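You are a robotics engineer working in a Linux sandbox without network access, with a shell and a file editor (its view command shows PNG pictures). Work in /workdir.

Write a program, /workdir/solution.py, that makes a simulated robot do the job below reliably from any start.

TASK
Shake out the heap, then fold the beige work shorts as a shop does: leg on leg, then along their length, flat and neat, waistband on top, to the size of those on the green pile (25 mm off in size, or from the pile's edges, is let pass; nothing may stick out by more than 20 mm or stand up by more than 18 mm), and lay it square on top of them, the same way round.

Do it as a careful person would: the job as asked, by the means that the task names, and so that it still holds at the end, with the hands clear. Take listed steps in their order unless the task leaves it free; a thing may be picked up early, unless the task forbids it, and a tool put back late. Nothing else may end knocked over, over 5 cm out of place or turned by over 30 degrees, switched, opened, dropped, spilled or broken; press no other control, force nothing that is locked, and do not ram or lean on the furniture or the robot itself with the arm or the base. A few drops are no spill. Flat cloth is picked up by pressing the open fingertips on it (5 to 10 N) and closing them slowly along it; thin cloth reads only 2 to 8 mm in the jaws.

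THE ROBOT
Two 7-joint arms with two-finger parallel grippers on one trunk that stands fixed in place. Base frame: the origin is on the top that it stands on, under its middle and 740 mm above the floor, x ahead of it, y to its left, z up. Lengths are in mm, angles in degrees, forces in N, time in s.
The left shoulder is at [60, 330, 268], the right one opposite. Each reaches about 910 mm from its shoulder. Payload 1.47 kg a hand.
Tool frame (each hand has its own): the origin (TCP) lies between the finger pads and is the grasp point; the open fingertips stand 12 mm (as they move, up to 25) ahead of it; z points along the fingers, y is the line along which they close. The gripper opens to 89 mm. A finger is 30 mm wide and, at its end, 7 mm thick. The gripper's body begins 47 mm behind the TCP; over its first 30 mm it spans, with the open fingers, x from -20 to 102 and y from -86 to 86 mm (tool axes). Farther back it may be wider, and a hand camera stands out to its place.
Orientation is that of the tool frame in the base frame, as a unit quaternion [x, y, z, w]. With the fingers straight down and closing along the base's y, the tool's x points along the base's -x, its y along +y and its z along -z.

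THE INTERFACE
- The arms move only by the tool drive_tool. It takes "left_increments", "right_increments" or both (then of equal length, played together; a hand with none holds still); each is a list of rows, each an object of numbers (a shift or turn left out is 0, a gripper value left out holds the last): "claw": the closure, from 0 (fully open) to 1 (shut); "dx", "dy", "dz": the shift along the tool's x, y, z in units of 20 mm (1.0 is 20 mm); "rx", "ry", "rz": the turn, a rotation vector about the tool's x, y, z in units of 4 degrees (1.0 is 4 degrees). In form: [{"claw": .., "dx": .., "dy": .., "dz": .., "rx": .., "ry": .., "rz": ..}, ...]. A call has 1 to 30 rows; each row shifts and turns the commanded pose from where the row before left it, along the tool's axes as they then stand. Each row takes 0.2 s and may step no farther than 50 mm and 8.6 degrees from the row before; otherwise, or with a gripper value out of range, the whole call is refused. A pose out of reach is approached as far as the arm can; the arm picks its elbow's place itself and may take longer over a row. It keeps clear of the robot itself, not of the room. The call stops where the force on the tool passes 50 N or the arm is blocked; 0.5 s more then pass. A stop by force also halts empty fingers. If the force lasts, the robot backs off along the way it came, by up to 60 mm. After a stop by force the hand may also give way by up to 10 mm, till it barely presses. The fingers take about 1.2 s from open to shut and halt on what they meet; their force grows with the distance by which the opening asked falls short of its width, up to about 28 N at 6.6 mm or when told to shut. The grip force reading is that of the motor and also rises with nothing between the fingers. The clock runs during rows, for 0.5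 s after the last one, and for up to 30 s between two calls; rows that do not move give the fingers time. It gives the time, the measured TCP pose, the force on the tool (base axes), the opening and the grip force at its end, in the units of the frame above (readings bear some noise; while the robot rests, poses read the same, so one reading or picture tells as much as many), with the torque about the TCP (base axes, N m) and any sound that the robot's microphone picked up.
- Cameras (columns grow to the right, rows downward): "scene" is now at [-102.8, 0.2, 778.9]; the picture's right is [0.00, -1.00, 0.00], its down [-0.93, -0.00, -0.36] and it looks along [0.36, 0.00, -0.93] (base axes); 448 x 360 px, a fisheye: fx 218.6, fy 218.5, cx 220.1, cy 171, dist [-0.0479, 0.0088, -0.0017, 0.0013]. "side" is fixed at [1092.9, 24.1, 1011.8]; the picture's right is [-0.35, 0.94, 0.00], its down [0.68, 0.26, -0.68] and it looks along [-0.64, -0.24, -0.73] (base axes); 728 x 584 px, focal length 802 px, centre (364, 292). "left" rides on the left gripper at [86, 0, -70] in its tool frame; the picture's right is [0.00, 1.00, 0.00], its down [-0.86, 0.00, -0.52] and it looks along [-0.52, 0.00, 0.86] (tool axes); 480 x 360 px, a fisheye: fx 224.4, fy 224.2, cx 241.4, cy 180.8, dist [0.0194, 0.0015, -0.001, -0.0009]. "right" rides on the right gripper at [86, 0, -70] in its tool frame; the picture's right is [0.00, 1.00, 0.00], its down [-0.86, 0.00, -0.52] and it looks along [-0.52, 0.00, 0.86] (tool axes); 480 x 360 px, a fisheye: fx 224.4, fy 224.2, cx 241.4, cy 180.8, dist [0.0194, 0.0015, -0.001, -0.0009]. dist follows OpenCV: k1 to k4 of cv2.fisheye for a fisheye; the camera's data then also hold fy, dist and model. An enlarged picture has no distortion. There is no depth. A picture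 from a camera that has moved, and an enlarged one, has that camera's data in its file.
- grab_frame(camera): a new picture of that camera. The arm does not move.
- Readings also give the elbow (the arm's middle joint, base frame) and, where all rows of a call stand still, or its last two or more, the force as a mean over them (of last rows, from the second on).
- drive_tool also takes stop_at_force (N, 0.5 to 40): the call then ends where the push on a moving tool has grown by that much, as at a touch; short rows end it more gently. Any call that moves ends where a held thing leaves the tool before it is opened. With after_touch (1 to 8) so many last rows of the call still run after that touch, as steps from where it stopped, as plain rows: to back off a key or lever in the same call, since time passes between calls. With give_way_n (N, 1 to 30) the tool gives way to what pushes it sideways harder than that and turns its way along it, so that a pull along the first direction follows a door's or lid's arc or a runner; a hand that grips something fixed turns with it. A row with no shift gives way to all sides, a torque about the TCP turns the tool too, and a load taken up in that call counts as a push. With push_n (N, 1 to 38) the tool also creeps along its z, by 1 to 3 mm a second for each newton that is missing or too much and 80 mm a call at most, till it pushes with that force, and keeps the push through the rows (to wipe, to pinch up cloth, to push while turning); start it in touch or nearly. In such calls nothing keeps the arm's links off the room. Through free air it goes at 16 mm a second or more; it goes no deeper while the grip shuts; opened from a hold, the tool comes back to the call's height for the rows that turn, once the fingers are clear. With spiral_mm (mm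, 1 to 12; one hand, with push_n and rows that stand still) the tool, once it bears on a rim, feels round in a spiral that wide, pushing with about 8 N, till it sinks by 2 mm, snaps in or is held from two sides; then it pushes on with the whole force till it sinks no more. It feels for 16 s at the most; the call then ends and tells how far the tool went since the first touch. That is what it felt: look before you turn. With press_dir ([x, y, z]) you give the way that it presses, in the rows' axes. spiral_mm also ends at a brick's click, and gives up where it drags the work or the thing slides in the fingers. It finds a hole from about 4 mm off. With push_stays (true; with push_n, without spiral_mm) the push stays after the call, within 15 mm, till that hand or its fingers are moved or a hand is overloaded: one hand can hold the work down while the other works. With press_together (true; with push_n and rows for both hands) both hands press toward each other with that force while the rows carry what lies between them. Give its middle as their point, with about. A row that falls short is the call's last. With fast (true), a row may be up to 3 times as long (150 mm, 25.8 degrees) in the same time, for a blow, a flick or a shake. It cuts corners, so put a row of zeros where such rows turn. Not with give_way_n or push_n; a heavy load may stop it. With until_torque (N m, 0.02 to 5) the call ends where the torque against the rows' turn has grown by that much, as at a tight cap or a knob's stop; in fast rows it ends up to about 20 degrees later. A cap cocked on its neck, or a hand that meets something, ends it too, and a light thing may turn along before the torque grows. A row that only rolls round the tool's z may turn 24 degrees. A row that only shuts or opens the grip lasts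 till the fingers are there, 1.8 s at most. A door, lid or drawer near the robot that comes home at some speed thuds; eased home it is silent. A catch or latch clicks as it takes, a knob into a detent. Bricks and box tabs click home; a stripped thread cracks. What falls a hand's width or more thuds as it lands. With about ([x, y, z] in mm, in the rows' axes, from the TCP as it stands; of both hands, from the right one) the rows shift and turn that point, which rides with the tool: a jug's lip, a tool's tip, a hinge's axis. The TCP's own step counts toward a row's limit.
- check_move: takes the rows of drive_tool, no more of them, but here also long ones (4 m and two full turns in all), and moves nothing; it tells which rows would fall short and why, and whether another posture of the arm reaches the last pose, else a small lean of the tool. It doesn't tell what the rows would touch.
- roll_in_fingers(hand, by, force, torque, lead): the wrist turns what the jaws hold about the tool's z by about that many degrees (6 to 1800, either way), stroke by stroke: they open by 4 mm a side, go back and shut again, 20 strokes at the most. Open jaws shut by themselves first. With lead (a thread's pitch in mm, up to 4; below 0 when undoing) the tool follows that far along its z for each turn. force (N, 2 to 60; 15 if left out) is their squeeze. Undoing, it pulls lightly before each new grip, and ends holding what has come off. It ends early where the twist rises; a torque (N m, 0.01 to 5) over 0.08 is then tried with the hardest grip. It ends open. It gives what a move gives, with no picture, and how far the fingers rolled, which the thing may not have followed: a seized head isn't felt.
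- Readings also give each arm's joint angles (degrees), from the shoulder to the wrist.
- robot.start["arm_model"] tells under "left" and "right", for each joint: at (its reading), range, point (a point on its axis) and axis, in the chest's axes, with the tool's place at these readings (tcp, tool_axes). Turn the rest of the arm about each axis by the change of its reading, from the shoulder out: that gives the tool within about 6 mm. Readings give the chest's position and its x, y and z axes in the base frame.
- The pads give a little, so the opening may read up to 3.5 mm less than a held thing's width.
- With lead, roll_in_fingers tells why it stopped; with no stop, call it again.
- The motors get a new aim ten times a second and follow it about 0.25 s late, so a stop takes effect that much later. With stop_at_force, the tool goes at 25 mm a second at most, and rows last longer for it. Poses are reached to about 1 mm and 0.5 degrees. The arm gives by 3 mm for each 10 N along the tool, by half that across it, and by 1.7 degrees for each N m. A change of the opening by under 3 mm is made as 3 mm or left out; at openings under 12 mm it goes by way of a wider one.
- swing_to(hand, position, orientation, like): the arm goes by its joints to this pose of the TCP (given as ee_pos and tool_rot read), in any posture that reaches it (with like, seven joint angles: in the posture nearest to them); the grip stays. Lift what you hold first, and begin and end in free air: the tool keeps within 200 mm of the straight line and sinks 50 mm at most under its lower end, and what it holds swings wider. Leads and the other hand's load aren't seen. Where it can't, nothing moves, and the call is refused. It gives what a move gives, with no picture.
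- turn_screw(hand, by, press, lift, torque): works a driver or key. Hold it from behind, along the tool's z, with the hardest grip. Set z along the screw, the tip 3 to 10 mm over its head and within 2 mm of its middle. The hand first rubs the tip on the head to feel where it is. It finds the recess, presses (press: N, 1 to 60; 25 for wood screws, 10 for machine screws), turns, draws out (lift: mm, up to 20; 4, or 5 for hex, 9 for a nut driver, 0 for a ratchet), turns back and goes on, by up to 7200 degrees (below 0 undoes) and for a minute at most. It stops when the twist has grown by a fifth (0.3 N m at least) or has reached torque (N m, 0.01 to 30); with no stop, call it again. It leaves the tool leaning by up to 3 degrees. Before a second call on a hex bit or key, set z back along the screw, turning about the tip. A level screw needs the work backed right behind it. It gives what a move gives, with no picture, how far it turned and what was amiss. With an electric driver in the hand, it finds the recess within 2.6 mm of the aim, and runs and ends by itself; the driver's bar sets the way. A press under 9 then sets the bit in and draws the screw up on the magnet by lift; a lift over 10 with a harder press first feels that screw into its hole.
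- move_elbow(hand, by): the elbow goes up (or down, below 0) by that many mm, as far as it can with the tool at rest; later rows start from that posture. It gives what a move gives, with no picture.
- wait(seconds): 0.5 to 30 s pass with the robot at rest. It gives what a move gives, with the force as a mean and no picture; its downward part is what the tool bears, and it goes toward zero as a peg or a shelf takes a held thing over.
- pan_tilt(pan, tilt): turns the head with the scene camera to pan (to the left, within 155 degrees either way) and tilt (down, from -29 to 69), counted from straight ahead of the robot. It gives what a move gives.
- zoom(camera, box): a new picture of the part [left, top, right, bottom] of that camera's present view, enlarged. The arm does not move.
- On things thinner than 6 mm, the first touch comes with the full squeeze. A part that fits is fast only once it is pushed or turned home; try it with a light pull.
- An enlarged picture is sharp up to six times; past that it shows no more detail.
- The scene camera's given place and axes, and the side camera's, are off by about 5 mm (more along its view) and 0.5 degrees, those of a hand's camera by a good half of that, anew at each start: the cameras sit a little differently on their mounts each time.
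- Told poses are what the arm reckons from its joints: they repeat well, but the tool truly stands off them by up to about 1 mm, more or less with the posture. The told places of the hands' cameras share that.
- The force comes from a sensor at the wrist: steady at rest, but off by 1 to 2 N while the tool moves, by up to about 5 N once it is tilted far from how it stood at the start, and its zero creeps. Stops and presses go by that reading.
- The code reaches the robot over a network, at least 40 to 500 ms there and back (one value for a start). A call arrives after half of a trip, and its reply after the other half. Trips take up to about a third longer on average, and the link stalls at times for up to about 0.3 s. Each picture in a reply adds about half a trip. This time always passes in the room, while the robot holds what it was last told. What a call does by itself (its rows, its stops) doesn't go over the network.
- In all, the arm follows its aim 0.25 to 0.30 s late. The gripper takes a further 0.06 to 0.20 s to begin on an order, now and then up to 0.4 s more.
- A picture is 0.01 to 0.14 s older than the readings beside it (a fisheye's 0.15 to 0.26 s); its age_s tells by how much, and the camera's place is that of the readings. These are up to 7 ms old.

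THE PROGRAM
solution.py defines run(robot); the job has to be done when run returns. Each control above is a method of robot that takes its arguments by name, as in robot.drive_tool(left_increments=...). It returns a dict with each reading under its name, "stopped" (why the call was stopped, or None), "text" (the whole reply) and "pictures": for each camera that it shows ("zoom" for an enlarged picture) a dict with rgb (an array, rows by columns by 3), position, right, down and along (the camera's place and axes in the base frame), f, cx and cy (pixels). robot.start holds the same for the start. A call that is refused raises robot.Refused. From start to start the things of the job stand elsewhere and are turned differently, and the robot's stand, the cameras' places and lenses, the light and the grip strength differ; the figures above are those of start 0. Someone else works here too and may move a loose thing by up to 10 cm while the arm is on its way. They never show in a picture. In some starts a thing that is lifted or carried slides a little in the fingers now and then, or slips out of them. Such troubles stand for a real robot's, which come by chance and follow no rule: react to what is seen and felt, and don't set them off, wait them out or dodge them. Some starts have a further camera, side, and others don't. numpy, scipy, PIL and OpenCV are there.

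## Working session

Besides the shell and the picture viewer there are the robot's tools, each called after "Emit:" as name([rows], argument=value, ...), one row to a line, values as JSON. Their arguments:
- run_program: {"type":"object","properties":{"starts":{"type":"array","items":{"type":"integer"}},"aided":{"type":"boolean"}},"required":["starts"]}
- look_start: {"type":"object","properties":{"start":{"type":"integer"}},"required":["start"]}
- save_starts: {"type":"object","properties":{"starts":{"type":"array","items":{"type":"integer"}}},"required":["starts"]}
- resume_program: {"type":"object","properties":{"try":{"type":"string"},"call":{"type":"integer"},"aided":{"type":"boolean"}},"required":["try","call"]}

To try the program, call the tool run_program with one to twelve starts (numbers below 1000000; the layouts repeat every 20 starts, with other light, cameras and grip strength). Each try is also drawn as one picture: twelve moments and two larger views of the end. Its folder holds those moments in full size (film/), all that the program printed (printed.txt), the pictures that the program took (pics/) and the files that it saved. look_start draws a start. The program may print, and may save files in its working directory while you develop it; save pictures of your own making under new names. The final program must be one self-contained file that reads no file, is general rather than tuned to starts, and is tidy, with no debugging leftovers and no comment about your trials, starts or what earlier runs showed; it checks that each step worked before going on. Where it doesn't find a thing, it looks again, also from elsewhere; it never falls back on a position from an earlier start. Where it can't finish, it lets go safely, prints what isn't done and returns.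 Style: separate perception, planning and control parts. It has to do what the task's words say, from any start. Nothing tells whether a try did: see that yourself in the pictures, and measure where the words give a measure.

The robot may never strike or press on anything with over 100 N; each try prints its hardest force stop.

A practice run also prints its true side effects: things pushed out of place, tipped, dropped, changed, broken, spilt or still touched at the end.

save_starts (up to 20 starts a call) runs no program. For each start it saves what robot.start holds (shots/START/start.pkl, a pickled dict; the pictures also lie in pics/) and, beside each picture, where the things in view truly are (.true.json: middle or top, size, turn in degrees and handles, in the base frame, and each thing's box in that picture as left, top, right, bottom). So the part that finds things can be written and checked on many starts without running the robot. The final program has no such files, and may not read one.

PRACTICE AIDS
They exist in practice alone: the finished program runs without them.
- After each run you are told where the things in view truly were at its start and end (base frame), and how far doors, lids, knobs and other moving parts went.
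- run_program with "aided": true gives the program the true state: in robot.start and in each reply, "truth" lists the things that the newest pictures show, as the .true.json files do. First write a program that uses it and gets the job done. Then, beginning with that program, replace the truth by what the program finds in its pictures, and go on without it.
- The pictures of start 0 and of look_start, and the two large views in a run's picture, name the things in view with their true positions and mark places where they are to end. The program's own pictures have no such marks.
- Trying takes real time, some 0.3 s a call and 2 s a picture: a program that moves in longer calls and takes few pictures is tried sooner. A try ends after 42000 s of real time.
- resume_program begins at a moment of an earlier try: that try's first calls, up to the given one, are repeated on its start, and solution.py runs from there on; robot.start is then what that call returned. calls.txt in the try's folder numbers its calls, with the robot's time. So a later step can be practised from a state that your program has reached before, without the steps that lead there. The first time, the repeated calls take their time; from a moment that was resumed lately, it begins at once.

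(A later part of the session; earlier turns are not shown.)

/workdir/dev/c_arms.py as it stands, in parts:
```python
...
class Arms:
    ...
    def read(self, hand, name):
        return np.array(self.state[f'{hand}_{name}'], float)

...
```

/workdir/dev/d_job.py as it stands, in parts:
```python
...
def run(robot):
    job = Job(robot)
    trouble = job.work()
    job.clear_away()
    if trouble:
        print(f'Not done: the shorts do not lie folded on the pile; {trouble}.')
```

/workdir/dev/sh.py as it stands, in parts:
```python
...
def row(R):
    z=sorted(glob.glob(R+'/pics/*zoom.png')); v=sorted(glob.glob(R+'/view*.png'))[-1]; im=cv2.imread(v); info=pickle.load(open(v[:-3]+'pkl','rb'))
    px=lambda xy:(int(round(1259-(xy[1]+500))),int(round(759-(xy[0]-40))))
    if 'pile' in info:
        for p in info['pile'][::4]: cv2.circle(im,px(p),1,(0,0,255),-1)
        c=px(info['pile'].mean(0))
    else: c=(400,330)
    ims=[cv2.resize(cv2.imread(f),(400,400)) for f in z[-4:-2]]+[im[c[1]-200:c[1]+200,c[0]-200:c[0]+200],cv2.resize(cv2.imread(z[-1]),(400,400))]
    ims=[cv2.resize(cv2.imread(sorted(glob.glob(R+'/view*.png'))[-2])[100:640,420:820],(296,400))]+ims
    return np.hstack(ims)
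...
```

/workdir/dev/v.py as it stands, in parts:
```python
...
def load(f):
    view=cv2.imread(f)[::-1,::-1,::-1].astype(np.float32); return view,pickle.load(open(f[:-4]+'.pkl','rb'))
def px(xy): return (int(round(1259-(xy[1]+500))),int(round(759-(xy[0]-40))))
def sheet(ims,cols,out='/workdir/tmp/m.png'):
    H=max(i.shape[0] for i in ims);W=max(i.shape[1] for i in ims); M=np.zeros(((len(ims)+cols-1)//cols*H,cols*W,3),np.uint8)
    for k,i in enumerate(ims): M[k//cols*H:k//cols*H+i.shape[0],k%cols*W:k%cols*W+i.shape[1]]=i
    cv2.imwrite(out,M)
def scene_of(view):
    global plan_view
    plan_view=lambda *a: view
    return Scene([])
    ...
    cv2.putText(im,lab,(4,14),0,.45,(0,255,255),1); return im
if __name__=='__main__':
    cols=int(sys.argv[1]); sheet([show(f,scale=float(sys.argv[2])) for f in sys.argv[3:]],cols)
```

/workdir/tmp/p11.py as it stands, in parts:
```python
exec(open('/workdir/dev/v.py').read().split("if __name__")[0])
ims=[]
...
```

Emit:
run_program(starts=[0,1,2,4,5,7,8,10,11,12,15,19], aided=true)

```text
start 0: the program ran to its end; ended at 203 s after 124 calls; force stops 0; side effects: none; picture: runs/031_start0/film.png
truly, at the start (base frame, mm): beige work shorts middle [409.0, -185.0, 30.0], its own corners (two of the hem, then the upper outer ends) [[458.0, -198.0, 1.0], [464.0, -87.0, 1.0], [350.0, -54.0, 4.0], [312.0, -192.0, 3.0]], the middle of its top edge [394.0, -102.0, 1.0], 19% lying open
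truly, at the end (base frame, mm): beige work shorts middle [467.0, 473.0, 44.0], its own corners (two of the hem, then the upper outer ends) [[401.0, 620.0, 34.0], [359.0, 605.0, 39.0], [333.0, 515.0, 39.0], [333.0, 500.0, 58.0]], the middle of its top edge [352.0, 344.0, 39.0], 30% lying open; folded green shorts middle [455.0, 492.0, 24.0], turned 93.0 degrees; duster middle [217.0, 554.0, 19.0], its own corners [[315.0, 506.0, 17.0], [231.0, 561.0, 1.0], [246.0, 603.0, 25.0], [134.0, 445.0, 2.0]], 29% lying open; folded green shorts middle [463.0, 492.0, 8.0], turned 90.0 degrees

start 1: the program ran to its end; ended at 340 s after 151 calls; force stops 0; side effects: none; picture: runs/031_start1/film.png
truly, at the start (base frame, mm): beige work shorts middle [344.0, -260.0, 30.0], its own corners (two of the hem, then the upper outer ends) [[394.0, -266.0, 1.0], [384.0, -155.0, 1.0], [267.0, -138.0, 4.0], [248.0, -281.0, 3.0]], the middle of its top edge [317.0, -180.0, 1.0], 19% lying open
truly, at the end (base frame, mm): beige work shorts middle [393.0, 419.0, 44.0], its own corners (two of the hem, then the upper outer ends) [[288.0, 572.0, 25.0], [346.0, 590.0, 34.0], [274.0, 494.0, 54.0], [319.0, 463.0, 46.0]], the middle of its top edge [264.0, 322.0, 40.0], 31% lying open; folded green shorts middle [385.0, 450.0, 24.0], turned 85.0 degrees; folded green shorts middle [392.0, 445.0, 8.0], turned 82.0 degrees; duster middle [116.0, 554.0, 19.0], its own corners [[198.0, 500.0, 4.0], [130.0, 561.0, 1.0], [146.0, 602.0, 25.0], [34.0, 445.0, 2.0]], 28% lying open

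start 2: the program ran to its end; ended at 450 s after 231 calls; force stops 0; side effects: none; picture: runs/031_start2/film.png
truly, at the start (base frame, mm): beige work shorts middle [338.0, -270.0, 30.0], its own corners (two of the hem, then the upper outer ends) [[388.0, -273.0, 1.0], [369.0, -163.0, 1.0], [251.0, -155.0, 4.0], [244.0, -299.0, 3.0]], the middle of its top edge [304.0, -193.0, 1.0], 19% lying open
truly, at the end (base frame, mm): beige work shorts middle [436.0, -43.0, -7.0], its own corners (two of the hem, then the upper outer ends) [[611.0, 209.0, -96.0], [605.0, -306.0, -95.0], [226.0, -204.0, 18.0], [216.0, 126.0, 16.0]], the middle of its top edge [214.0, -25.0, 2.0], 76% lying open; folded green shorts middle [390.0, 431.0, 24.0], turned 95.0 degrees; folded green shorts middle [397.0, 430.0, 8.0], turned 92.0 degrees; duster middle [116.0, 554.0, 19.0], its own corners [[198.0, 500.0, 4.0], [130.0, 561.0, 1.0], [146.0, 602.0, 25.0], [34.0, 445.0, 2.0]], 28% lying open

start 4: the program ran to its end; ended at 350 s after 155 calls; force stops 0; side effects: none; picture: runs/031_start4/film.png
truly, at the start (base frame, mm): beige work shorts middle [516.0, -269.0, 30.0], its own corners (two of the hem, then the upper outer ends) [[565.0, -280.0, 1.0], [564.0, -168.0, 1.0], [449.0, -142.0, 4.0], [419.0, -283.0, 3.0]], the middle of its top edge [495.0, -188.0, 1.0], 19% lying open
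truly, at the end (base frame, mm): beige work shorts middle [481.0, 467.0, 41.0], its own corners (two of the hem, then the upper outer ends) [[390.0, 606.0, 34.0], [359.0, 595.0, 43.0], [337.0, 516.0, 38.0], [342.0, 490.0, 48.0]], the middle of its top edge [365.0, 334.0, 35.0], 31% lying open; folded green shorts middle [465.0, 500.0, 24.0], turned 97.0 degrees; duster middle [216.0, 554.0, 19.0], its own corners [[300.0, 502.0, 7.0], [230.0, 561.0, 1.0], [246.0, 603.0, 25.0], [134.0, 445.0, 2.0]], 29% lying open; folded green shorts middle [472.0, 498.0, 8.0], turned 95.0 degrees

start 5: the program ran to its end; ended at 212 s after 127 calls; force stops 0; side effects: none; picture: runs/031_start5/film.png
truly, at the start (base frame, mm): beige work shorts middle [480.0, -251.0, 30.0], its own corners (two of the hem, then the upper outer ends) [[523.0, -277.0, 1.0], [560.0, -172.0, 1.0], [460.0, -109.0, 4.0], [385.0, -231.0, 3.0]], the middle of its top edge [489.0, -167.0, 1.0], 19% lying open
truly, at the end (base frame, mm): beige work shorts middle [481.0, 380.0, 44.0], its own corners (two of the hem, then the upper outer ends) [[430.0, 598.0, 34.0], [452.0, 280.0, 1.0], [356.0, 398.0, 34.0], [365.0, 467.0, 49.0]], the middle of its top edge [377.0, 293.0, 64.0], 34% lying open; duster middle [216.0, 554.0, 19.0], its own corners [[298.0, 500.0, 4.0], [230.0, 561.0, 1.0], [246.0, 603.0, 25.0], [134.0, 445.0, 2.0]], 28% lying open; folded green shorts middle [486.0, 466.0, 24.0], turned 90.0 degrees; folded green shorts middle [494.0, 468.0, 8.0], turned 88.0 degrees

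start 7: the program ran to its end; ended at 276 s after 152 calls; force stops 0; side effects: none; picture: runs/031_start7/film.png
truly, at the start (base frame, mm): beige work shorts middle [451.0, -267.0, 30.0], its own corners (two of the hem, then the upper outer ends) [[499.0, -255.0, 1.0], [451.0, -154.0, 1.0], [335.0, -181.0, 4.0], [369.0, -320.0, 3.0]], the middle of its top edge [397.0, -201.0, 1.0], 19% lying open
truly, at the end (base frame, mm): beige work shorts middle [491.0, 373.0, 43.0], its own corners (two of the hem, then the upper outer ends) [[433.0, 544.0, 33.0], [395.0, 531.0, 33.0], [368.0, 434.0, 39.0], [359.0, 399.0, 49.0]], the middle of its top edge [368.0, 248.0, 34.0], 31% lying open; duster middle [216.0, 554.0, 19.0], its own corners [[298.0, 500.0, 4.0], [230.0, 561.0, 1.0], [246.0, 603.0, 25.0], [134.0, 445.0, 2.0]], 28% lying open; folded green shorts middle [474.0, 388.0, 24.0], turned 93.0 degrees; folded green shorts middle [482.0, 389.0, 8.0], turned 90.0 degrees

start 8: the program ran to its end; ended at 350 s after 167 calls; force stops 0; side effects: none; picture: runs/031_start8/film.png
truly, at the start (base frame, mm): beige work shorts middle [472.0, -211.0, 30.0], its own corners (two of the hem, then the upper outer ends) [[521.0, -218.0, 1.0], [515.0, -107.0, 1.0], [398.0, -87.0, 4.0], [376.0, -229.0, 3.0]], the middle of its top edge [447.0, -130.0, 1.0], 19% lying open
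truly, at the end (base frame, mm): beige work shorts middle [513.0, 392.0, 42.0], its own corners (two of the hem, then the upper outer ends) [[443.0, 544.0, 34.0], [402.0, 534.0, 35.0], [379.0, 443.0, 40.0], [378.0, 421.0, 48.0]], the middle of its top edge [402.0, 257.0, 35.0], 31% lying open; duster middle [216.0, 554.0, 19.0], its own corners [[298.0, 500.0, 4.0], [230.0, 561.0, 1.0], [246.0, 602.0, 25.0], [134.0, 445.0, 2.0]], 28% lying open; folded green shorts middle [501.0, 414.0, 24.0], turned 93.0 degrees; folded green shorts middle [508.0, 414.0, 8.0], turned 91.0 degrees

start 10: the program ran to its end; ended at 258 s after 124 calls; force stops 0; side effects: none; picture: runs/031_start10/film.png
truly, at the start (base frame, mm): beige work shorts middle [449.0, -259.0, 30.0], its own corners (two of the hem, then the upper outer ends) [[498.0, -248.0, 1.0], [453.0, -146.0, 1.0], [337.0, -169.0, 4.0], [366.0, -310.0, 3.0]], the middle of its top edge [398.0, -192.0, 1.0], 19% lying open
truly, at the end (base frame, mm): beige work shorts middle [488.0, 451.0, 45.0], its own corners (two of the hem, then the upper outer ends) [[418.0, 599.0, 34.0], [383.0, 600.0, 38.0], [359.0, 512.0, 43.0], [354.0, 482.0, 51.0]], the middle of its top edge [365.0, 328.0, 37.0], 30% lying open; folded green shorts middle [472.0, 475.0, 24.0], turned 93.0 degrees; duster middle [216.0, 554.0, 19.0], its own corners [[298.0, 500.0, 4.0], [230.0, 561.0, 1.0], [246.0, 602.0, 25.0], [134.0, 445.0, 2.0]], 28% lying open; folded green shorts middle [480.0, 476.0, 8.0], turned 90.0 degrees

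start 11: the program ran to its end; ended at 461 s after 247 calls; force stops 0; side effects: work shorts is still touched; picture: runs/031_start11/film.png
truly, at the start (base frame, mm): beige work shorts middle [375.0, -180.0, 30.0], its own corners (two of the hem, then the upper outer ends) [[420.0, -200.0, 1.0], [444.0, -91.0, 1.0], [337.0, -41.0, 4.0], [277.0, -172.0, 3.0]], the middle of its top edge [372.0, -96.0, 1.0], 19% lying open
truly, at the end (base frame, mm): beige work shorts middle [438.0, -79.0, 13.0], its own corners (two of the hem, then the upper outer ends) [[501.0, 29.0, 15.0], [488.0, 209.0, 5.0], [459.0, -143.0, 2.0], [389.0, -346.0, 33.0]], the middle of its top edge [525.0, -246.0, 7.0], 45% lying open

start 12: the program ran to its end; ended at 439 s after 245 calls; force stops 1, the hardest at 231 N; side effects: none; picture: runs/031_start12/film.png
truly, at the start (base frame, mm): beige work shorts middle [394.0, -250.0, 30.0], its own corners (two of the hem, then the upper outer ends) [[443.0, -239.0, 1.0], [398.0, -137.0, 1.0], [282.0, -159.0, 4.0], [311.0, -300.0, 3.0]], the middle of its top edge [343.0, -183.0, 1.0], 19% lying open
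truly, at the end (base frame, mm): beige work shorts middle [397.0, -72.0, 19.0], its own corners (two of the hem, then the upper outer ends) [[439.0, 125.0, 1.0], [414.0, -56.0, 1.0], [372.0, -346.0, 28.0], [318.0, 3.0, 38.0]], the middle of its top edge [345.0, -189.0, 18.0], 29% lying open; folded green shorts middle [405.0, 449.0, 24.0], turned 91.0 degrees; folded green shorts middle [413.0, 451.0, 8.0], turned 88.0 degrees; duster middle [116.0, 554.0, 19.0], its own corners [[198.0, 500.0, 4.0], [130.0, 561.0, 1.0], [146.0, 602.0, 25.0], [34.0, 445.0, 2.0]], 28% lying open

start 15: the program ran to its end; ended at 494 s after 256 calls; force stops 0; side effects: none; picture: runs/031_start15/film.png
truly, at the start (base frame, mm): beige work shorts middle [311.0, -196.0, 30.0], its own corners (two of the hem, then the upper outer ends) [[361.0, -200.0, 1.0], [346.0, -89.0, 1.0], [228.0, -79.0, 4.0], [217.0, -222.0, 3.0]], the middle of its top edge [280.0, -118.0, 1.0], 19% lying open
truly, at the end (base frame, mm): beige work shorts middle [426.0, -18.0, -5.0], its own corners (two of the hem, then the upper outer ends) [[595.0, 256.0, -84.0], [601.0, -299.0, -79.0], [202.0, -202.0, 20.0], [199.0, 166.0, 14.0]], the middle of its top edge [200.0, -23.0, 6.0], 82% lying open; folded green shorts middle [372.0, 500.0, 24.0], turned 100.0 degrees; folded green shorts middle [378.0, 496.0, 8.0], turned 98.0 degrees; duster middle [116.0, 554.0, 19.0], its own corners [[198.0, 500.0, 4.0], [130.0, 561.0, 1.0], [146.0, 602.0, 25.0], [34.0, 445.0, 2.0]], 28% lying open

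start 19: the program ran to its end; ended at 430 s after 202 calls; force stops 0; side effects: work shorts is still touched; picture: runs/031_start19/film.png
truly, at the start (base frame, mm): beige work shorts middle [321.0, -200.0, 30.0], its own corners (two of the hem, then the upper outer ends) [[369.0, -188.0, 1.0], [320.0, -87.0, 1.0], [205.0, -114.0, 4.0], [239.0, -254.0, 3.0]], the middle of its top edge [267.0, -135.0, 1.0], 19% lying open
truly, at the end (base frame, mm): beige work shorts middle [459.0, -92.0, 17.0], its own corners (two of the hem, then the upper outer ends) [[417.0, 2.0, 7.0], [501.0, 224.0, 2.0], [430.0, -168.0, 2.0], [376.0, -347.0, 28.0]], the middle of its top edge [520.0, -245.0, 10.0], 40% lying open
```

```bash
cd /workdir; for s in 0 1 2 4 5 7 8 10 11 12 15 19; do echo "== $s"; grep -E "^(VARY|first|second|trail|span|lay |SETBACK|MISS|REFUSED|F1|errors|OUT|RESULT)" runs/031_start$s/log.txt | grep -v RESULT | sed -E 's/Bite\(opening=//; s/\[[ 0-9.-]+\]$/&/' | awk '/^first/{print $1,$2;next} /^second/{print $1,$2;next} /^lay/{printf "lay w=%.0f miss=%.0f hips=%.0f\n",$(NF-5+0)*0+0,$(NF-1),$NF;next} /^span/{printf "span %.0f\n",$2;next} {print substr($0,1,70)}' | tr '\n' ';' | cut -c1-900; echo; tail -1 runs/031_start$s/log.txt | cut -c1-20; done
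```

```text
== 0
VARY 32.0, inset=11.0, sweep=0.0, tilt=0.0) 0.0;first right;trail right 1;second left;span 346;lay w=0 miss=5 hips=514;F1;span 202;errors near right far left [-127.2    7.5    0.3    3.7];

t=202.7 r=3080 swing
== 1
VARY 32.0, inset=10.0, sweep=10.0, tilt=5.0) 15.0;first left;trail left 1;second right;span 334;lay w=0 miss=10 hips=513;F1;span 203;errors near right far left [13.   2.  -3.4 -8.1];errors near right far left [18.7 -3.   0.5 -6.7];

t=339.5 r=4419 swing
== 2
VARY 32.0, inset=11.0, sweep=0.0, tilt=0.0) 30.0;first left;trail left 1;trail left 2;second right;span 285;SETBACK the hands do not hold the ends of the waistband;SETBACK the right arm has no room for its move;trail left 3;SETBACK the left hand has lost the shorts;first right;trail right 1;second left;span 261;SETBACK the hands do not hold the ends of the waistband;SETBACK the left arm has no room for its move;trail right 2;trail right 3;trail right 4;trail right 5;SETBACK the right hand has lost the shorts;first left;trail left 1;second right;span 349;OUT OF BUDGET;

OUT OF BUDGET
== 4
VARY 32.0, inset=10.0, sweep=10.0, tilt=5.0) 0.0;first right;trail right 1;second left;span 338;lay w=0 miss=6 hips=517;F1;span 199;errors near right far left [ -0.4 -11.1   1.5 -15.8];errors near right far left [  4.  -11.5   6.5 -16.7];

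t=350.1 r=4529 swing
== 5
VARY 32.0, inset=11.0, sweep=0.0, tilt=0.0) 15.0;first right;trail right 1;second left;span 360;lay w=0 miss=7 hips=521;F1;span 201;errors near right far left [  7.4 -39.    7.2 -83.5];

t=211.8 r=3161 swing
== 7
VARY 32.0, inset=10.0, sweep=10.0, tilt=5.0) 30.0;first right;trail right 1;second left;span 350;lay w=0 miss=6 hips=514;F1;span 195;errors near right far left [ 8.9  5.3 -6.6 18.9];errors near right far left [11.5  4.1  0.2 17.9];

t=275.8 r=4149 swing
== 8
VARY 32.0, inset=11.0, sweep=0.0, tilt=0.0) 0.0;first right;trail right 1;second left;span 353;lay w=0 miss=5 hips=514;F1;MISS [('right', 32.0, inset=11.0, sweep=0.0, tilt=0.0))];span 202;errors near right far left [ 2.3  2.5 -0.2 -5. ];errors near right far left [ 4.8 -1.   3.9 -4. ];

t=350.1 r=4836 swing
== 10
VARY 32.0, inset=10.0, sweep=10.0, tilt=5.0) 15.0;first right;trail right 1;second left;span 336;lay w=0 miss=5 hips=516;F1;span 203;errors near right far left [  11.8   -5.6    1.6 -140.5];

t=258.0 r=3606 swing
== 11
VARY 32.0, inset=11.0, sweep=0.0, tilt=0.0) 30.0;first left;trail left 1;trail left 2;second right;span 345;lay w=0 miss=5 hips=509;first left;trail left 1;trail left 2;trail left 3;trail left 4;trail left 5;first right;trail right 1;REFUSED swing_to right [408. -92. 720.] [ -41.  -20.   38.   60.   41.;SETBACK the right arm has no room for its move;trail right 2;REFUSED swing_to right [ 394. -101.  720.] [ -45.  -26.   36.   62.   ;second left;span 423;SETBACK the hands do not hold the ends of the waistband;SETBACK the left arm has no room for its move;trail right 3;OUT OF BUDGET;

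OUT OF BUDGET
== 12
VARY 32.0, inset=10.0, sweep=10.0, tilt=5.0) 0.0;first left;trail left 1;second right;span 336;REFUSED swing_to left [306. 153.  50.] [ 81. -11. -47. 159. -16.  34. ;SETBACK stopped (left hand): the force on the tool passed its limit at;SETBACK stopped in row 4 (left hand): the held thing left the tool; th;lay w=0 miss=21 hips=507;MISS [('right', 32.0, inset=10.0, sweep=10.0, tilt=5.0))];MISS [('right', 36.0, inset=24.0, sweep=0.0, tilt=0.0))];MISS [('right', 36.0, inset=24.0, sweep=0.0, tilt=0.0))];SETBACK the cloth does not come up between the fingers;trail left 2;first right;trail right 1;trail right 2;trail right 3;trail right 4;trail right 5;OUT OF BUDGET;

OUT OF BUDGET
== 15
VARY 32.0, inset=11.0, sweep=0.0, tilt=0.0) 15.0;first left;trail left 1;second right;MISS [('right', 32.0, inset=11.0, sweep=0.0, tilt=0.0))];span 327;lay w=0 miss=197 hips=308;first left;trail left 1;second right;span 345;lay w=0 miss=126 hips=321;span 345;lay w=0 miss=190 hips=327;span 373;lay w=0 miss=184 hips=312;span 365;OUT OF BUDGET;

OUT OF BUDGET
== 19
VARY 32.0, inset=10.0, sweep=10.0, tilt=5.0) 30.0;first left;trail left 1;second right;MISS [('right', 32.0, inset=10.0, sweep=10.0, tilt=5.0))];span 270;SETBACK the hands do not hold the ends of the waistband;SETBACK the right arm has no room for its move;trail left 2;second right;span 316;lay w=0 miss=10 hips=467;first right;trail right 1;trail right 2;trail right 3;trail right 4;trail right 5;OUT OF BUDGET;

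OUT OF BUDGET
```

```bash
cd /workdir; grep -n -B6 -A3 -E "231|force" runs/031_start12/log.txt | grep -B6 -A3 "SETBACK.*\(force\|N\)" | cut -c1-260 | head -30; cat runs/031_start12/printed.txt | tail -5
```

```text
52:make_room left -2.576923101643388 58.19140596160173
53-REFUSED swing_to left [306. 153.  50.] [ 81. -11. -47. 159. -16.  34. -62.] swing_to was refused: it found no way there; nothing moved
54-t=118.1 r=2365 drive L[217, 150, 43, -110, -5, 6] F[ 1.  -0.6 -0.9] w2.8 g25 m18 R[219, -179, 42, 110, -10, -9] F[ 1.   0.7 -0.1] w2.8 g28 m101  | [170, 35, -110, 165, 46, 48, -94] [-21, -41, 75, 164, 49, 58, -103] gap 63
55-t=119.7 r=2395 drive L[217, 150, 43, -110, -5, 7] F[-0.1  0.5 -0.5] w40.0 g0 m18 R[219, -179, 41, 110, -9, -9] F[ 0.  -0.1 -0.4] w39.6 g0 m102  | [170, 35, -110, 165, 46, 48, -94] [-20, -42, 75, 164, 49, 58, -103] gap 63
56-make_room left -23.024634014108187 42.798476162870784
57:t=121.6 r=2431 swing L[192, 200, 12, -108, -16, 20] F[ 6.8 -0.5 12.8] w50.4 g16 m55 R[220, -179, 41, 110, -9, -9] F[-0.2 -0.1 -0.4] w39.6 g0 m102 stopped (left hand): the force on the tool passed its limit at 231 N (the readings are from after th | [153, 16
58:SETBACK stopped (left hand): the force on the tool passed its limit at 231 N (the readings are from after the stop); the commanded pose is now the measured one
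59-t=122.6 r=2449 drive L[189, 200, 14, -107, -18, 21] F[ 5.4 -3.2 10.6] w48.0 g11 m50 R[220, -179, 41, 110, -9, -9] F[-0.3 -0.1 -0.5] w39.6 g0 m102  | [149, 14, -98, 162, 18, 49, -74] [-21, -42, 75, 164, 49, 58, -103] gap 116
60-t=124.2 r=2477 drive L[205, 179, 72, -107, -18, 21] F[-1.4  0.8 -1.4] w40.0 g0 m84 R[230, -169, 109, 110, -9, -9] F[-0.2 -0.2 -0.7] w39.6 g0 m105 stopped in row 4 (left hand): the held thing left the tool; the commanded pose is now the measured o | [161, 25
61-SETBACK stopped in row 4 (left hand): the held thing left the tool; the commanded pose is now the measured one
```

```bash
cd /workdir; cat > dev/e.py <<'E'
# e.py tag cols scale run... : views with that tag (last one), cropped round the pile or the lay
import sys; A=sys.argv[1:]; exec(open('/workdir/dev/v.py').read().split("if __name__")[0])
tag,cols,scale=A[0],int(A[1]),float(A[2]); ims=[]
for R in A[3:]:
    fs=[f for f in sorted(glob.glob(R+'/view*.png')) if pickle.load(open(f[:-3]+'pkl','rb'))['V']==tag.rstrip('1')]
    if not fs: continue
    f=fs[0 if tag[-1]=='1' else -1]; v,i=load(f); im=np.ascontiguousarray(v[::-1,::-1,::-1]).astype(np.uint8)
    for p in scene_of(v).rim[::2]: im[px(p)[::-1]]=(255,0,255)
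    if tag.startswith('packet'):
        for p in i['pile'][::5]: cv2.circle(im,px(p),1,(0,0,255),-1)
        x,y=px((i['pile'].min(0)+i['pile'].max(0))/2); im=im[y-180:y+190,x-190:x+190]
    else:
        x,y=px((440,100)); im=im[y-280:y+290,x-210:x+210]
    im=cv2.resize(im,None,fx=scale,fy=scale,interpolation=cv2.INTER_AREA)
    cv2.putText(im,R.split('start')[-1]+(' top %d'%i['t']['top_z'] if i['t'] else ''),(4,14),0,.5,(0,255,255),1); ims.append(im)
sheet(ims,cols)
E
python3 dev/e.py packet 4 1.05 runs/031_start{0,1,4,5,7,8,10}; for s in 1 4 7 8; do grep -E "^   own" runs/031_start$s/log.txt | tail -6 | grep -oE "top [0-9.]+" | tr '\n' ' '; echo; done; for s in 0 1 4 5 7 8 10; do echo s$s $(grep -A1 "^span" runs/031_start$s/log.txt | tail -1 | cut -c1-60); grep -B2 "^span" runs/031_start$s/log.txt | tail -3 | head -1| cut -c1-170; done
```

```text
top 74.0 top 70.0 top 70.0 top 70.0 top 69.0 top 69.0 
top 76.0 top 65.0 top 65.0 top 64.0 top 60.0 top 60.0 
top 82.0 top 68.0 top 68.0 top 68.0 top 68.0 top 68.0 
top 77.0 top 71.0 top 71.0 top 71.0 top 64.0 top 64.0 
s0 own [[450, 301, 125], [421, 281, 102], [383, 191, 141], [
t=179.8 r=2784 drive L[416, 227, 350, 3, 0, -25] F[-0.1 -0.3 -1.3] w4.8 g18 m134 R[424, 34, 349, 2, 0, 6] F[ 0.2  0.2 -1.4] w4.0 g28 m103  | [43, -30, -32, 125, 9, 75, 14
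s1 own [[419, 265, 87], [472, 278, 116], [342, 206, 161], [3
t=233.0 r=3209 drive L[422, 226, 350, -1, -3, -25] F[-0.7  0.  -0.7] w4.3 g26 m143 R[418, 24, 350, -1, 1, 6] F[-0.1  0.5 -0.6] w4.3 g26 m93  | [7, -20, -5, 120, 23, 83, -
s4 own [[465, 256, 118], [422, 245, 105], [376, 165, 139], [
t=238.2 r=3283 drive L[429, 203, 350, -1, 2, -25] F[ 0.4 -0.4 -1.5] w6.8 g16 m145 R[427, -6, 348, 0, -1, 6] F[ 0.2  0.9 -1.3] w4.0 g28 m83  | [10, -23, -4, 124, 24, 75, 0
s5 own [[435, 265, 126], [514, 32, 1], [385, 65, 81], [365,
t=189.2 r=2865 drive L[424, 213, 350, 0, 0, -25] F[ 0.2  0.1 -0.7] w3.1 g28 m130 R[426, 6, 350, 0, 0, 6] F[ 0.1 -0.2 -2. ] w3.6 g28 m87  | [48, -29, -35, 123, 8, 74, 14] 
s7 own [[511, 214, 125], [492, 191, 106], [433, 118, 150], [
t=182.6 r=2920 drive L[465, 144, 350, -1, 0, -25] F[-0.4 -0.3 -1.5] w5.6 g21 m122 R[461, -51, 348, -1, 0, 5] F[ 0.2  0.  -0.9] w4.0 g28 m73  | [51, -16, -33, 115, 16, 70,
s8 own [[498, 259, 129], [471, 241, 109], [415, 150, 143], [
t=241.8 r=3709 drive L[454, 182, 349, 0, 0, -25] F[-0.3  0.2 -1.7] w5.3 g27 m141 R[453, -12, 350, 0, 0, 6] F[-0.1 -0.1 -0.9] w3.7 g28 m88  | [7, -16, 0, 118, 26, 76, 2] [
s10 own [[469, 257, 124], [428, 247, 103], [388, 167, 142], [
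t=229.5 r=3194 drive L[424, 204, 350, 0, 1, -25] F[ 0.4 -0.1 -1.2] w6.2 g19 m132 R[427, -3, 350, 1, 0, 6] F[-0.1  0.  -1.3] w3.5 g26 m83  | [48, -29, -34, 124, 8, 73, 15]
```

View /workdir/tmp/m.png

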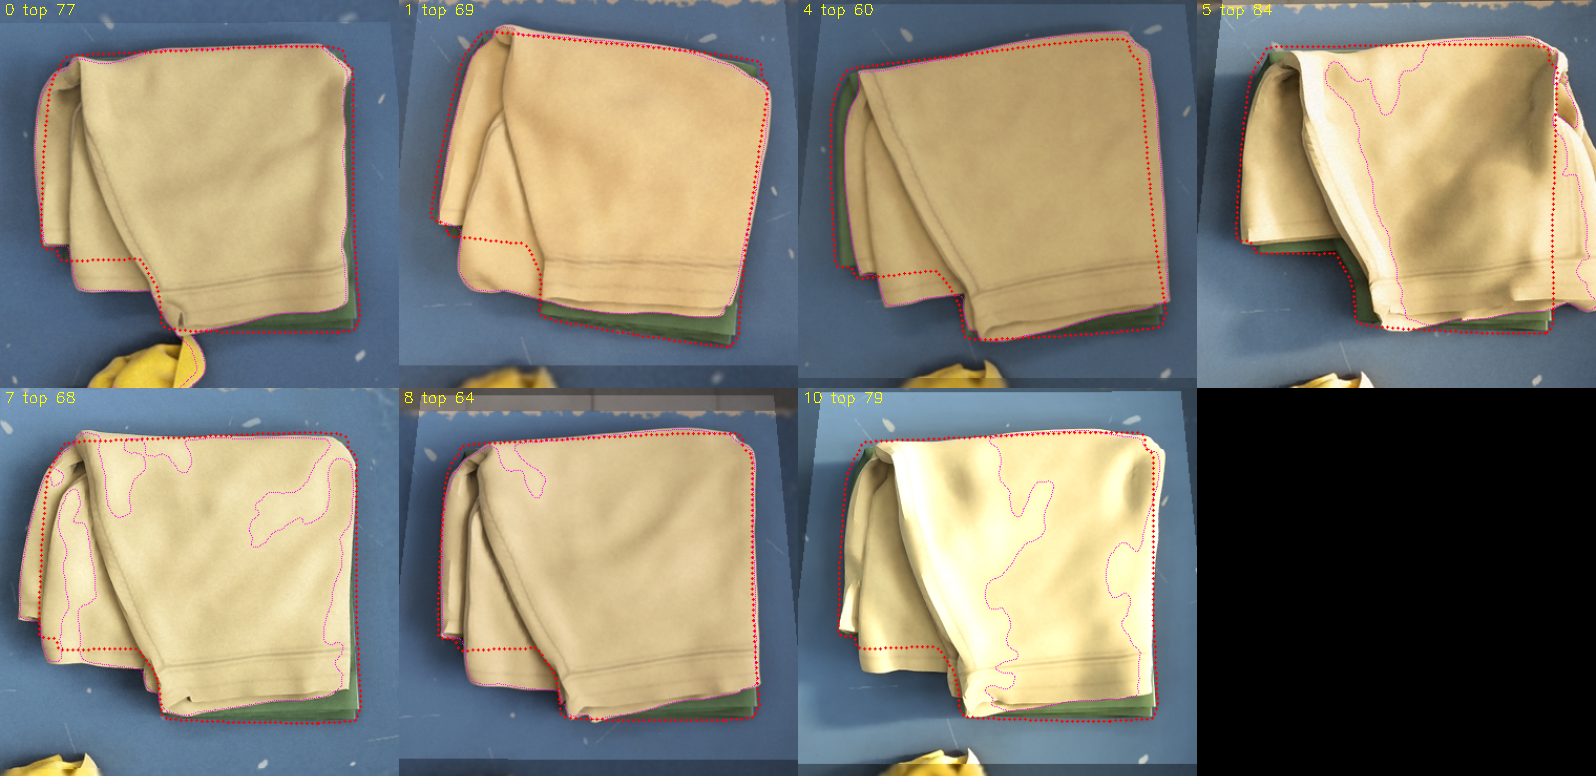

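```bash
cd /workdir; ls; ls dev runs | head -100; wc -l dev/*.py; nproc; free -g
```

```text
dev
pics
runs
shots
solution.py
start0
tmp
dev:
a_head.py
b_see.py
base0.py
base1.py
c_arms.py
cam.py
ctl.py
d_job.py
e.py
kin.py
lg.sh
m.sh
mk.sh
mock.py
mont.py
see1.py
sh.py
t_guard.py
t_kin.py
v.py
x_cal.py
x_exp.py
x_f1.py
x_f2.py
x_p.py
z_debug.py

runs:
002_start1
003_start0
004_start0
005_start0
006_start0
007_start0
008_start0
008_start1
008_start4
008_start5
009_start0
009_start1
009_start2
009_start3
009_start4
009_start5
009_start6
009_start7
010_start0
010_start10
010_start13
010_start14
010_start16
010_start3
010_start6
010_start8
011_start3
012_start10
013_start3
014_start0
014_start1
014_start11
014_start12
014_start15
014_start17
014_start19
014_start2
014_start4
014_start5
014_start7
014_start9
015_start0
015_start1
015_start11
015_start12
015_start15
015_start17
015_start19
015_start2
015_start4
015_start5
015_start7
015_start9
016_start0
016_start1
016_start10
016_start11
016_start12
016_start15
016_start19
016_start2
016_start4
016_start5
016_start7
016_start8
017_start0
017_start1
017_start10
017_start11
017_start12
017_start15
  221 dev/a_head.py
  282 dev/b_see.py
   69 dev/base0.py
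   84 dev/base1.py
  154 dev/c_arms.py
   15 dev/cam.py
  140 dev/ctl.py
  462 dev/d_job.py
   16 dev/e.py
   57 dev/kin.py
   56 dev/mock.py
   13 dev/mont.py
   46 dev/see1.py
   12 dev/sh.py
    7 dev/t_guard.py
   12 dev/t_kin.py
   30 dev/v.py
   22 dev/x_cal.py
    5 dev/x_exp.py
   23 dev/x_f1.py
   22 dev/x_f2.py
   24 dev/x_p.py
   47 dev/z_debug.py
 1819 total
2
               total        used        free      shared  buff/cache   available
Mem:               3           0           3           0           0           3
Swap:              0           0           0
```

```bash
cd /workdir; cat dev/a_head.py
```

```text
from collections import namedtuple
from contextlib import suppress
from functools import partial

import cv2
import numpy as np
from scipy import ndimage as ndi
from scipy.spatial.distance import cdist
from scipy.spatial.transform import Rotation as Rot

HANDS = ('left', 'right')
BASE = {'left': np.array([60., 330.]), 'right': np.array([60., -330.])}
WALL_Y = -480.
FINGERTIP = 25.
MOST_TWIST = 157.
HAND_OUTLINE = np.array([[0, 86, -60], [0, -86, -60], [115, 25, -70], [115, -25, -70]])
RADII = (50, 8)
SWIVELS = {'left': range(-32, 33, 8), 'right': range(-8, 57, 8), 'stretched': range(-32, 33, 8)}
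SEEDS = {'left': [11, -25, 0, 115, 0, 90, 0], 'right': [-60, -40, 55, 110, 32, 96, 0], 'stretched': [30, 15, 0, 80, 0, 90, 0]}


class Setback(Exception):
    """A step did not go as it should."""


class Refusal(Setback):
    """The robot would not begin a step."""


def other(hand):
    return HANDS[hand == 'left']


def unit(v):
    v = np.asarray(v, float)
    return v / (np.linalg.norm(v, axis=-1, keepdims=True) + 1e-9)


def heading(deg):
    return np.array([np.cos(np.radians(deg)), np.sin(np.radians(deg))])


def bearing(v):
    return np.degrees(np.arctan2(v[1], v[0]))


def left_of(v):
    return np.stack([-v[..., 1], v[..., 0]], -1)


def near_angle(angle, to, period=360.):
    return to + (angle - to + period / 2) % period - period / 2


def pose(xy, z, yaw, lean=(0., 0.)):
    """A hand pose. yaw: where its camera side faces; lean: where the fingers point, in degrees off the plumb line."""
    return np.array([xy[0], xy[1], z, yaw, lean[0], lean[1]], float)


def overhang(lean):
    """From the TCP to the shut fingertips, as seen from above."""
    return FINGERTIP * np.sin(np.radians(np.linalg.norm(lean))) * unit(lean)


def reach(hand, xy, z, yaw, lean=(0., 0.)):
    """The pose with the fingertips over xy, leaning to or from the shoulder as much more as the arm needs to get there."""
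    out = np.asarray(xy, float) - BASE[hand]
    given = np.dot(lean, unit(out))
    extra = np.array(sorted(np.arange(-45., 91 - given), key=abs))
    sin, cos = np.sin(np.radians(given + extra)), np.cos(np.radians(given + extra))
    wrist = np.hypot(np.linalg.norm(out) - (247 + FINGERTIP) * sin - 76 * cos, z - 268 + 247 * cos - 76 * sin)
    strain = np.maximum(0, np.maximum(wrist - 612, 200 - wrist))
    lean = lean + extra[np.argmin(strain)] * unit(out)
    return pose(xy - overhang(lean), z, np.clip(yaw, bearing(out) - MOST_TWIST, bearing(out) + MOST_TWIST), lean)


def rotation(p):
    upright = Rot.from_euler('ZY', [p[3] + 180, 180], degrees=True)
    return Rot.from_rotvec([p[5], -p[4], 0], degrees=True) * upright


def pose_of(position, quaternion, yaw_near):
    turn = Rot.from_quat(quaternion)
    finger = turn.apply([0, 0, 1])
    lean = unit(finger[:2]) * np.degrees(np.arccos(np.clip(-finger[2], -1, 1)))
    side = (Rot.from_rotvec([-lean[1], lean[0], 0], degrees=True) * turn).apply([1, 0, 0])
    return pose(position, position[2], near_angle(bearing(side), yaw_near), lean)


def sample(ways, step, turn):
    """Cuts the hands' waypoints into equally many short steps."""
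    paths = {hand: [] for hand in ways}
    for i in range(1, len(next(iter(ways.values())))):
        legs = {hand: way[i] - way[i - 1] for hand, way in ways.items()}
        n = max(max(np.linalg.norm(d[:3]) / step, (abs(d[3]) + np.linalg.norm(d[4:])) / turn) for d in legs.values())
        n = max(1, int(np.ceil(n)))
        for hand, d in legs.items():
            paths[hand] += [ways[hand][i - 1] + d * k / n for k in range(1, n + 1)]
    return paths


def gap(body, other_body):
    """How far (about mm) two arms are apart."""
    return min(cdist(own, theirs).min() - own_radius - their_radius
               for own, own_radius in zip(body, RADII) for theirs, their_radius in zip(other_body, RADII))


class Chain:
    """One arm's kinematics, to foresee where its elbow goes along a path."""

    def __init__(self, hand, start):
        model, chest = start['arm_model'][hand], np.array(start['chest position'])
        self.hand = hand
        self.points, self.axes = np.array(model['point']) + chest, unit(model['axis'])
        self.zero, self.range = np.array(model['at']), np.array(model['range'])
        self.tcp, self.tool = np.array(model['tcp']) + chest, np.array(model['tool_axes']).T

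    def forward(self, q):
        turns = Rot.from_rotvec(self.axes * np.radians(q - self.zero)[:, None]).as_matrix()
        frame, shift, points, axes = np.eye(3), np.zeros(3), [], []
        for point, axis, turn in zip(self.points, self.axes, turns):
            points.append(frame @ point + shift)
            axes.append(frame @ axis)
            shift, frame = shift + frame @ (point - turn @ point), frame @ turn
        return frame @ self.tcp + shift, frame @ self.tool, np.array(points), np.array(axes)

    def yaw_guess(self, q):
        """The hand's yaw, counted on past half a turn as the last joint is."""
        tcp, tool, _, _ = self.forward(np.r_[q[:6], 0])
        untwisted = pose_of(tcp, Rot.from_matrix(tool).as_quat(), bearing(tcp[:2] - BASE[self.hand]))
        return untwisted[3] + (q[6] if self.hand == 'left' else -q[6])

    def solve(self, q, target, rounds=3, swivel=None):
        """Least joint motion to the target, if asked with the elbow swung that far left. Gives the joints and the miss."""
        goal = rotation(target).as_matrix()
        for _ in range(rounds):
            tcp, tool, points, axes = self.forward(q)
            error = np.r_[(target[:3] - tcp) / 300, Rot.from_matrix(goal @ tool.T).as_rotvec()]
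            jac = np.vstack([np.cross(axes, tcp - points).T / 300, axes.T])
            if swivel is not None:
                line = unit(points[5] - points[1])
                left = unit(np.cross([0, 0, 1], line))
                normal = heading(-swivel) @ [left, np.cross(line, left)]
                error = np.r_[error, normal @ (points[1] - points[3]) / 600]
                jac = np.vstack([jac, np.r_[np.cross(axes[:3], points[3] - points[:3]) @ normal / 600, np.zeros(4)]])
            step = np.degrees(jac.T @ np.linalg.solve(jac @ jac.T + 1e-4 * np.eye(len(jac)), error))
            q = np.clip(q + step * min(1, 20 / (np.abs(step).max() + 1e-9)), *self.range.T)
        return q, 300 * np.linalg.norm(error[:6])

    def body(self, q):
        """Points along the arm's links, from the elbow's housing on, and round its hand."""
        tcp, tool, points, axes = self.forward(q)
        elbow, wrist = points[3], points[5]
        links = [np.linspace(elbow - 70 * axes[3], points[4], 5), np.linspace(elbow, points[4], 5), points[6],
                 np.linspace(points[1], elbow, 4), np.linspace(wrist, tcp - 110 * tool[:, 2], 3), points[1] + 125 * axes[1]]
        return np.vstack(links), tcp + HAND_OUTLINE @ tool.T

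    def room(self, q):
        """How far (about mm) this posture is from the wall, the head's pole, the joints' ends and the shoulder's dead point."""
        links, hand = self.body(q)
        ends = np.minimum(q - self.range[:, 0], self.range[:, 1] - q).min()
        dead_point = np.hypot(np.sin(np.radians(q[1])), np.cos(np.radians(q[2])))
        return min(16 + 120 * dead_point, links[:, 1].min() - 45 - WALL_Y, np.hypot(links[:11, 0], links[:11, 1]).min() - 70,
                   hand[:, 1].min() - WALL_Y - 10, links[5, 2] - 200, 8 * (ends - 3), 5 * (q[3] - 25), 5 * (q[5] + 30))

    def follow(self, q, path):
        """The postures that the arm will take along the path, and the least room among them."""
        postures, least = [q], self.room(q)
        for target in path:
            q, miss = self.solve(q, target)
            if miss > 2:
                q, miss = self.solve(q, target, 8)
            postures.append(q)
            least = min(least, self.room(q), 100 - 20 * miss)
        return postures, least

    def postures(self, target, seed):
        """Elbow-up postures that reach the target, with the elbow at different places."""
        q = np.array(SEEDS[seed], float)
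        tcp, tool, _, _ = self.forward(q)
        first = pose_of(tcp, Rot.from_matrix(tool).as_quat(), 0)
        twist = np.clip(first[3] - target[3], -170, 170)
        q[6] += twist if self.hand == 'right' else -twist
        first[3] -= twist
        swivels = SWIVELS[seed]
        for between in np.linspace(first, target, 12):
            q, _ = self.solve(q, between, 3, np.median(swivels) if seed == 'right' else None)
        return [self.solve(self.solve(q, target, 10, swivel)[0], target)[0] for swivel in swivels]

    def best_posture(self, ways, now=None, stretched=False, other_body=None):
        """The posture to begin these waypoints in, and the least room along them."""
        path = sample({self.hand: np.array([ways[0], *ways])}, 60, 15)[self.hand]
        options = []
        for q in self.postures(ways[0], 'stretched' if stretched else self.hand):
            room, effort = self.follow(q, path)[1], 0
            if other_body is not None:
                room = min(room, gap(self.body(q), other_body) - 20)
            if now is not None:
                room = min(room, min(self.room(k) for k in np.linspace(now, q, 8)[1:]) + 25)
                effort = np.abs(q - now)[:3].max()
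            options.append((min(room, 60) - .05 * abs(q[4]) - .08 * effort, room, q))
        _, room, q = max(options, key=lambda option: option[0])
        return q, room


def best_pair(chains, ways, stretched):
    """The postures for both arms to begin their waypoints in, so that they keep clear of each other too."""
    paths = sample({hand: np.array(way) for hand, way in ways.items()}, 70, 20)
    options = {hand: [] for hand in HANDS}
    for hand, chain in chains.items():
        for q in chain.postures(ways[hand][0], 'stretched' if hand in stretched else hand):
            postures, room = chain.follow(q, paths[hand])
            options[hand].append((q, room, [chain.body(k) for k in postures]))
    pairs = []
    for left, left_room, left_bodies in options['left']:
        for right, right_room, right_bodies in options['right']:
            rooms = np.minimum([left_room, right_room, min(map(gap, left_bodies, right_bodies)) - 35], 70)
            pairs.append((rooms.min() + .2 * rooms.sum() - .05 * abs(left[4]), {'left': left, 'right': right}, rooms))
    best = max(pairs, key=lambda pair: pair[0])
    log('pair_room', best[2], best[1])
    return best[1]
```

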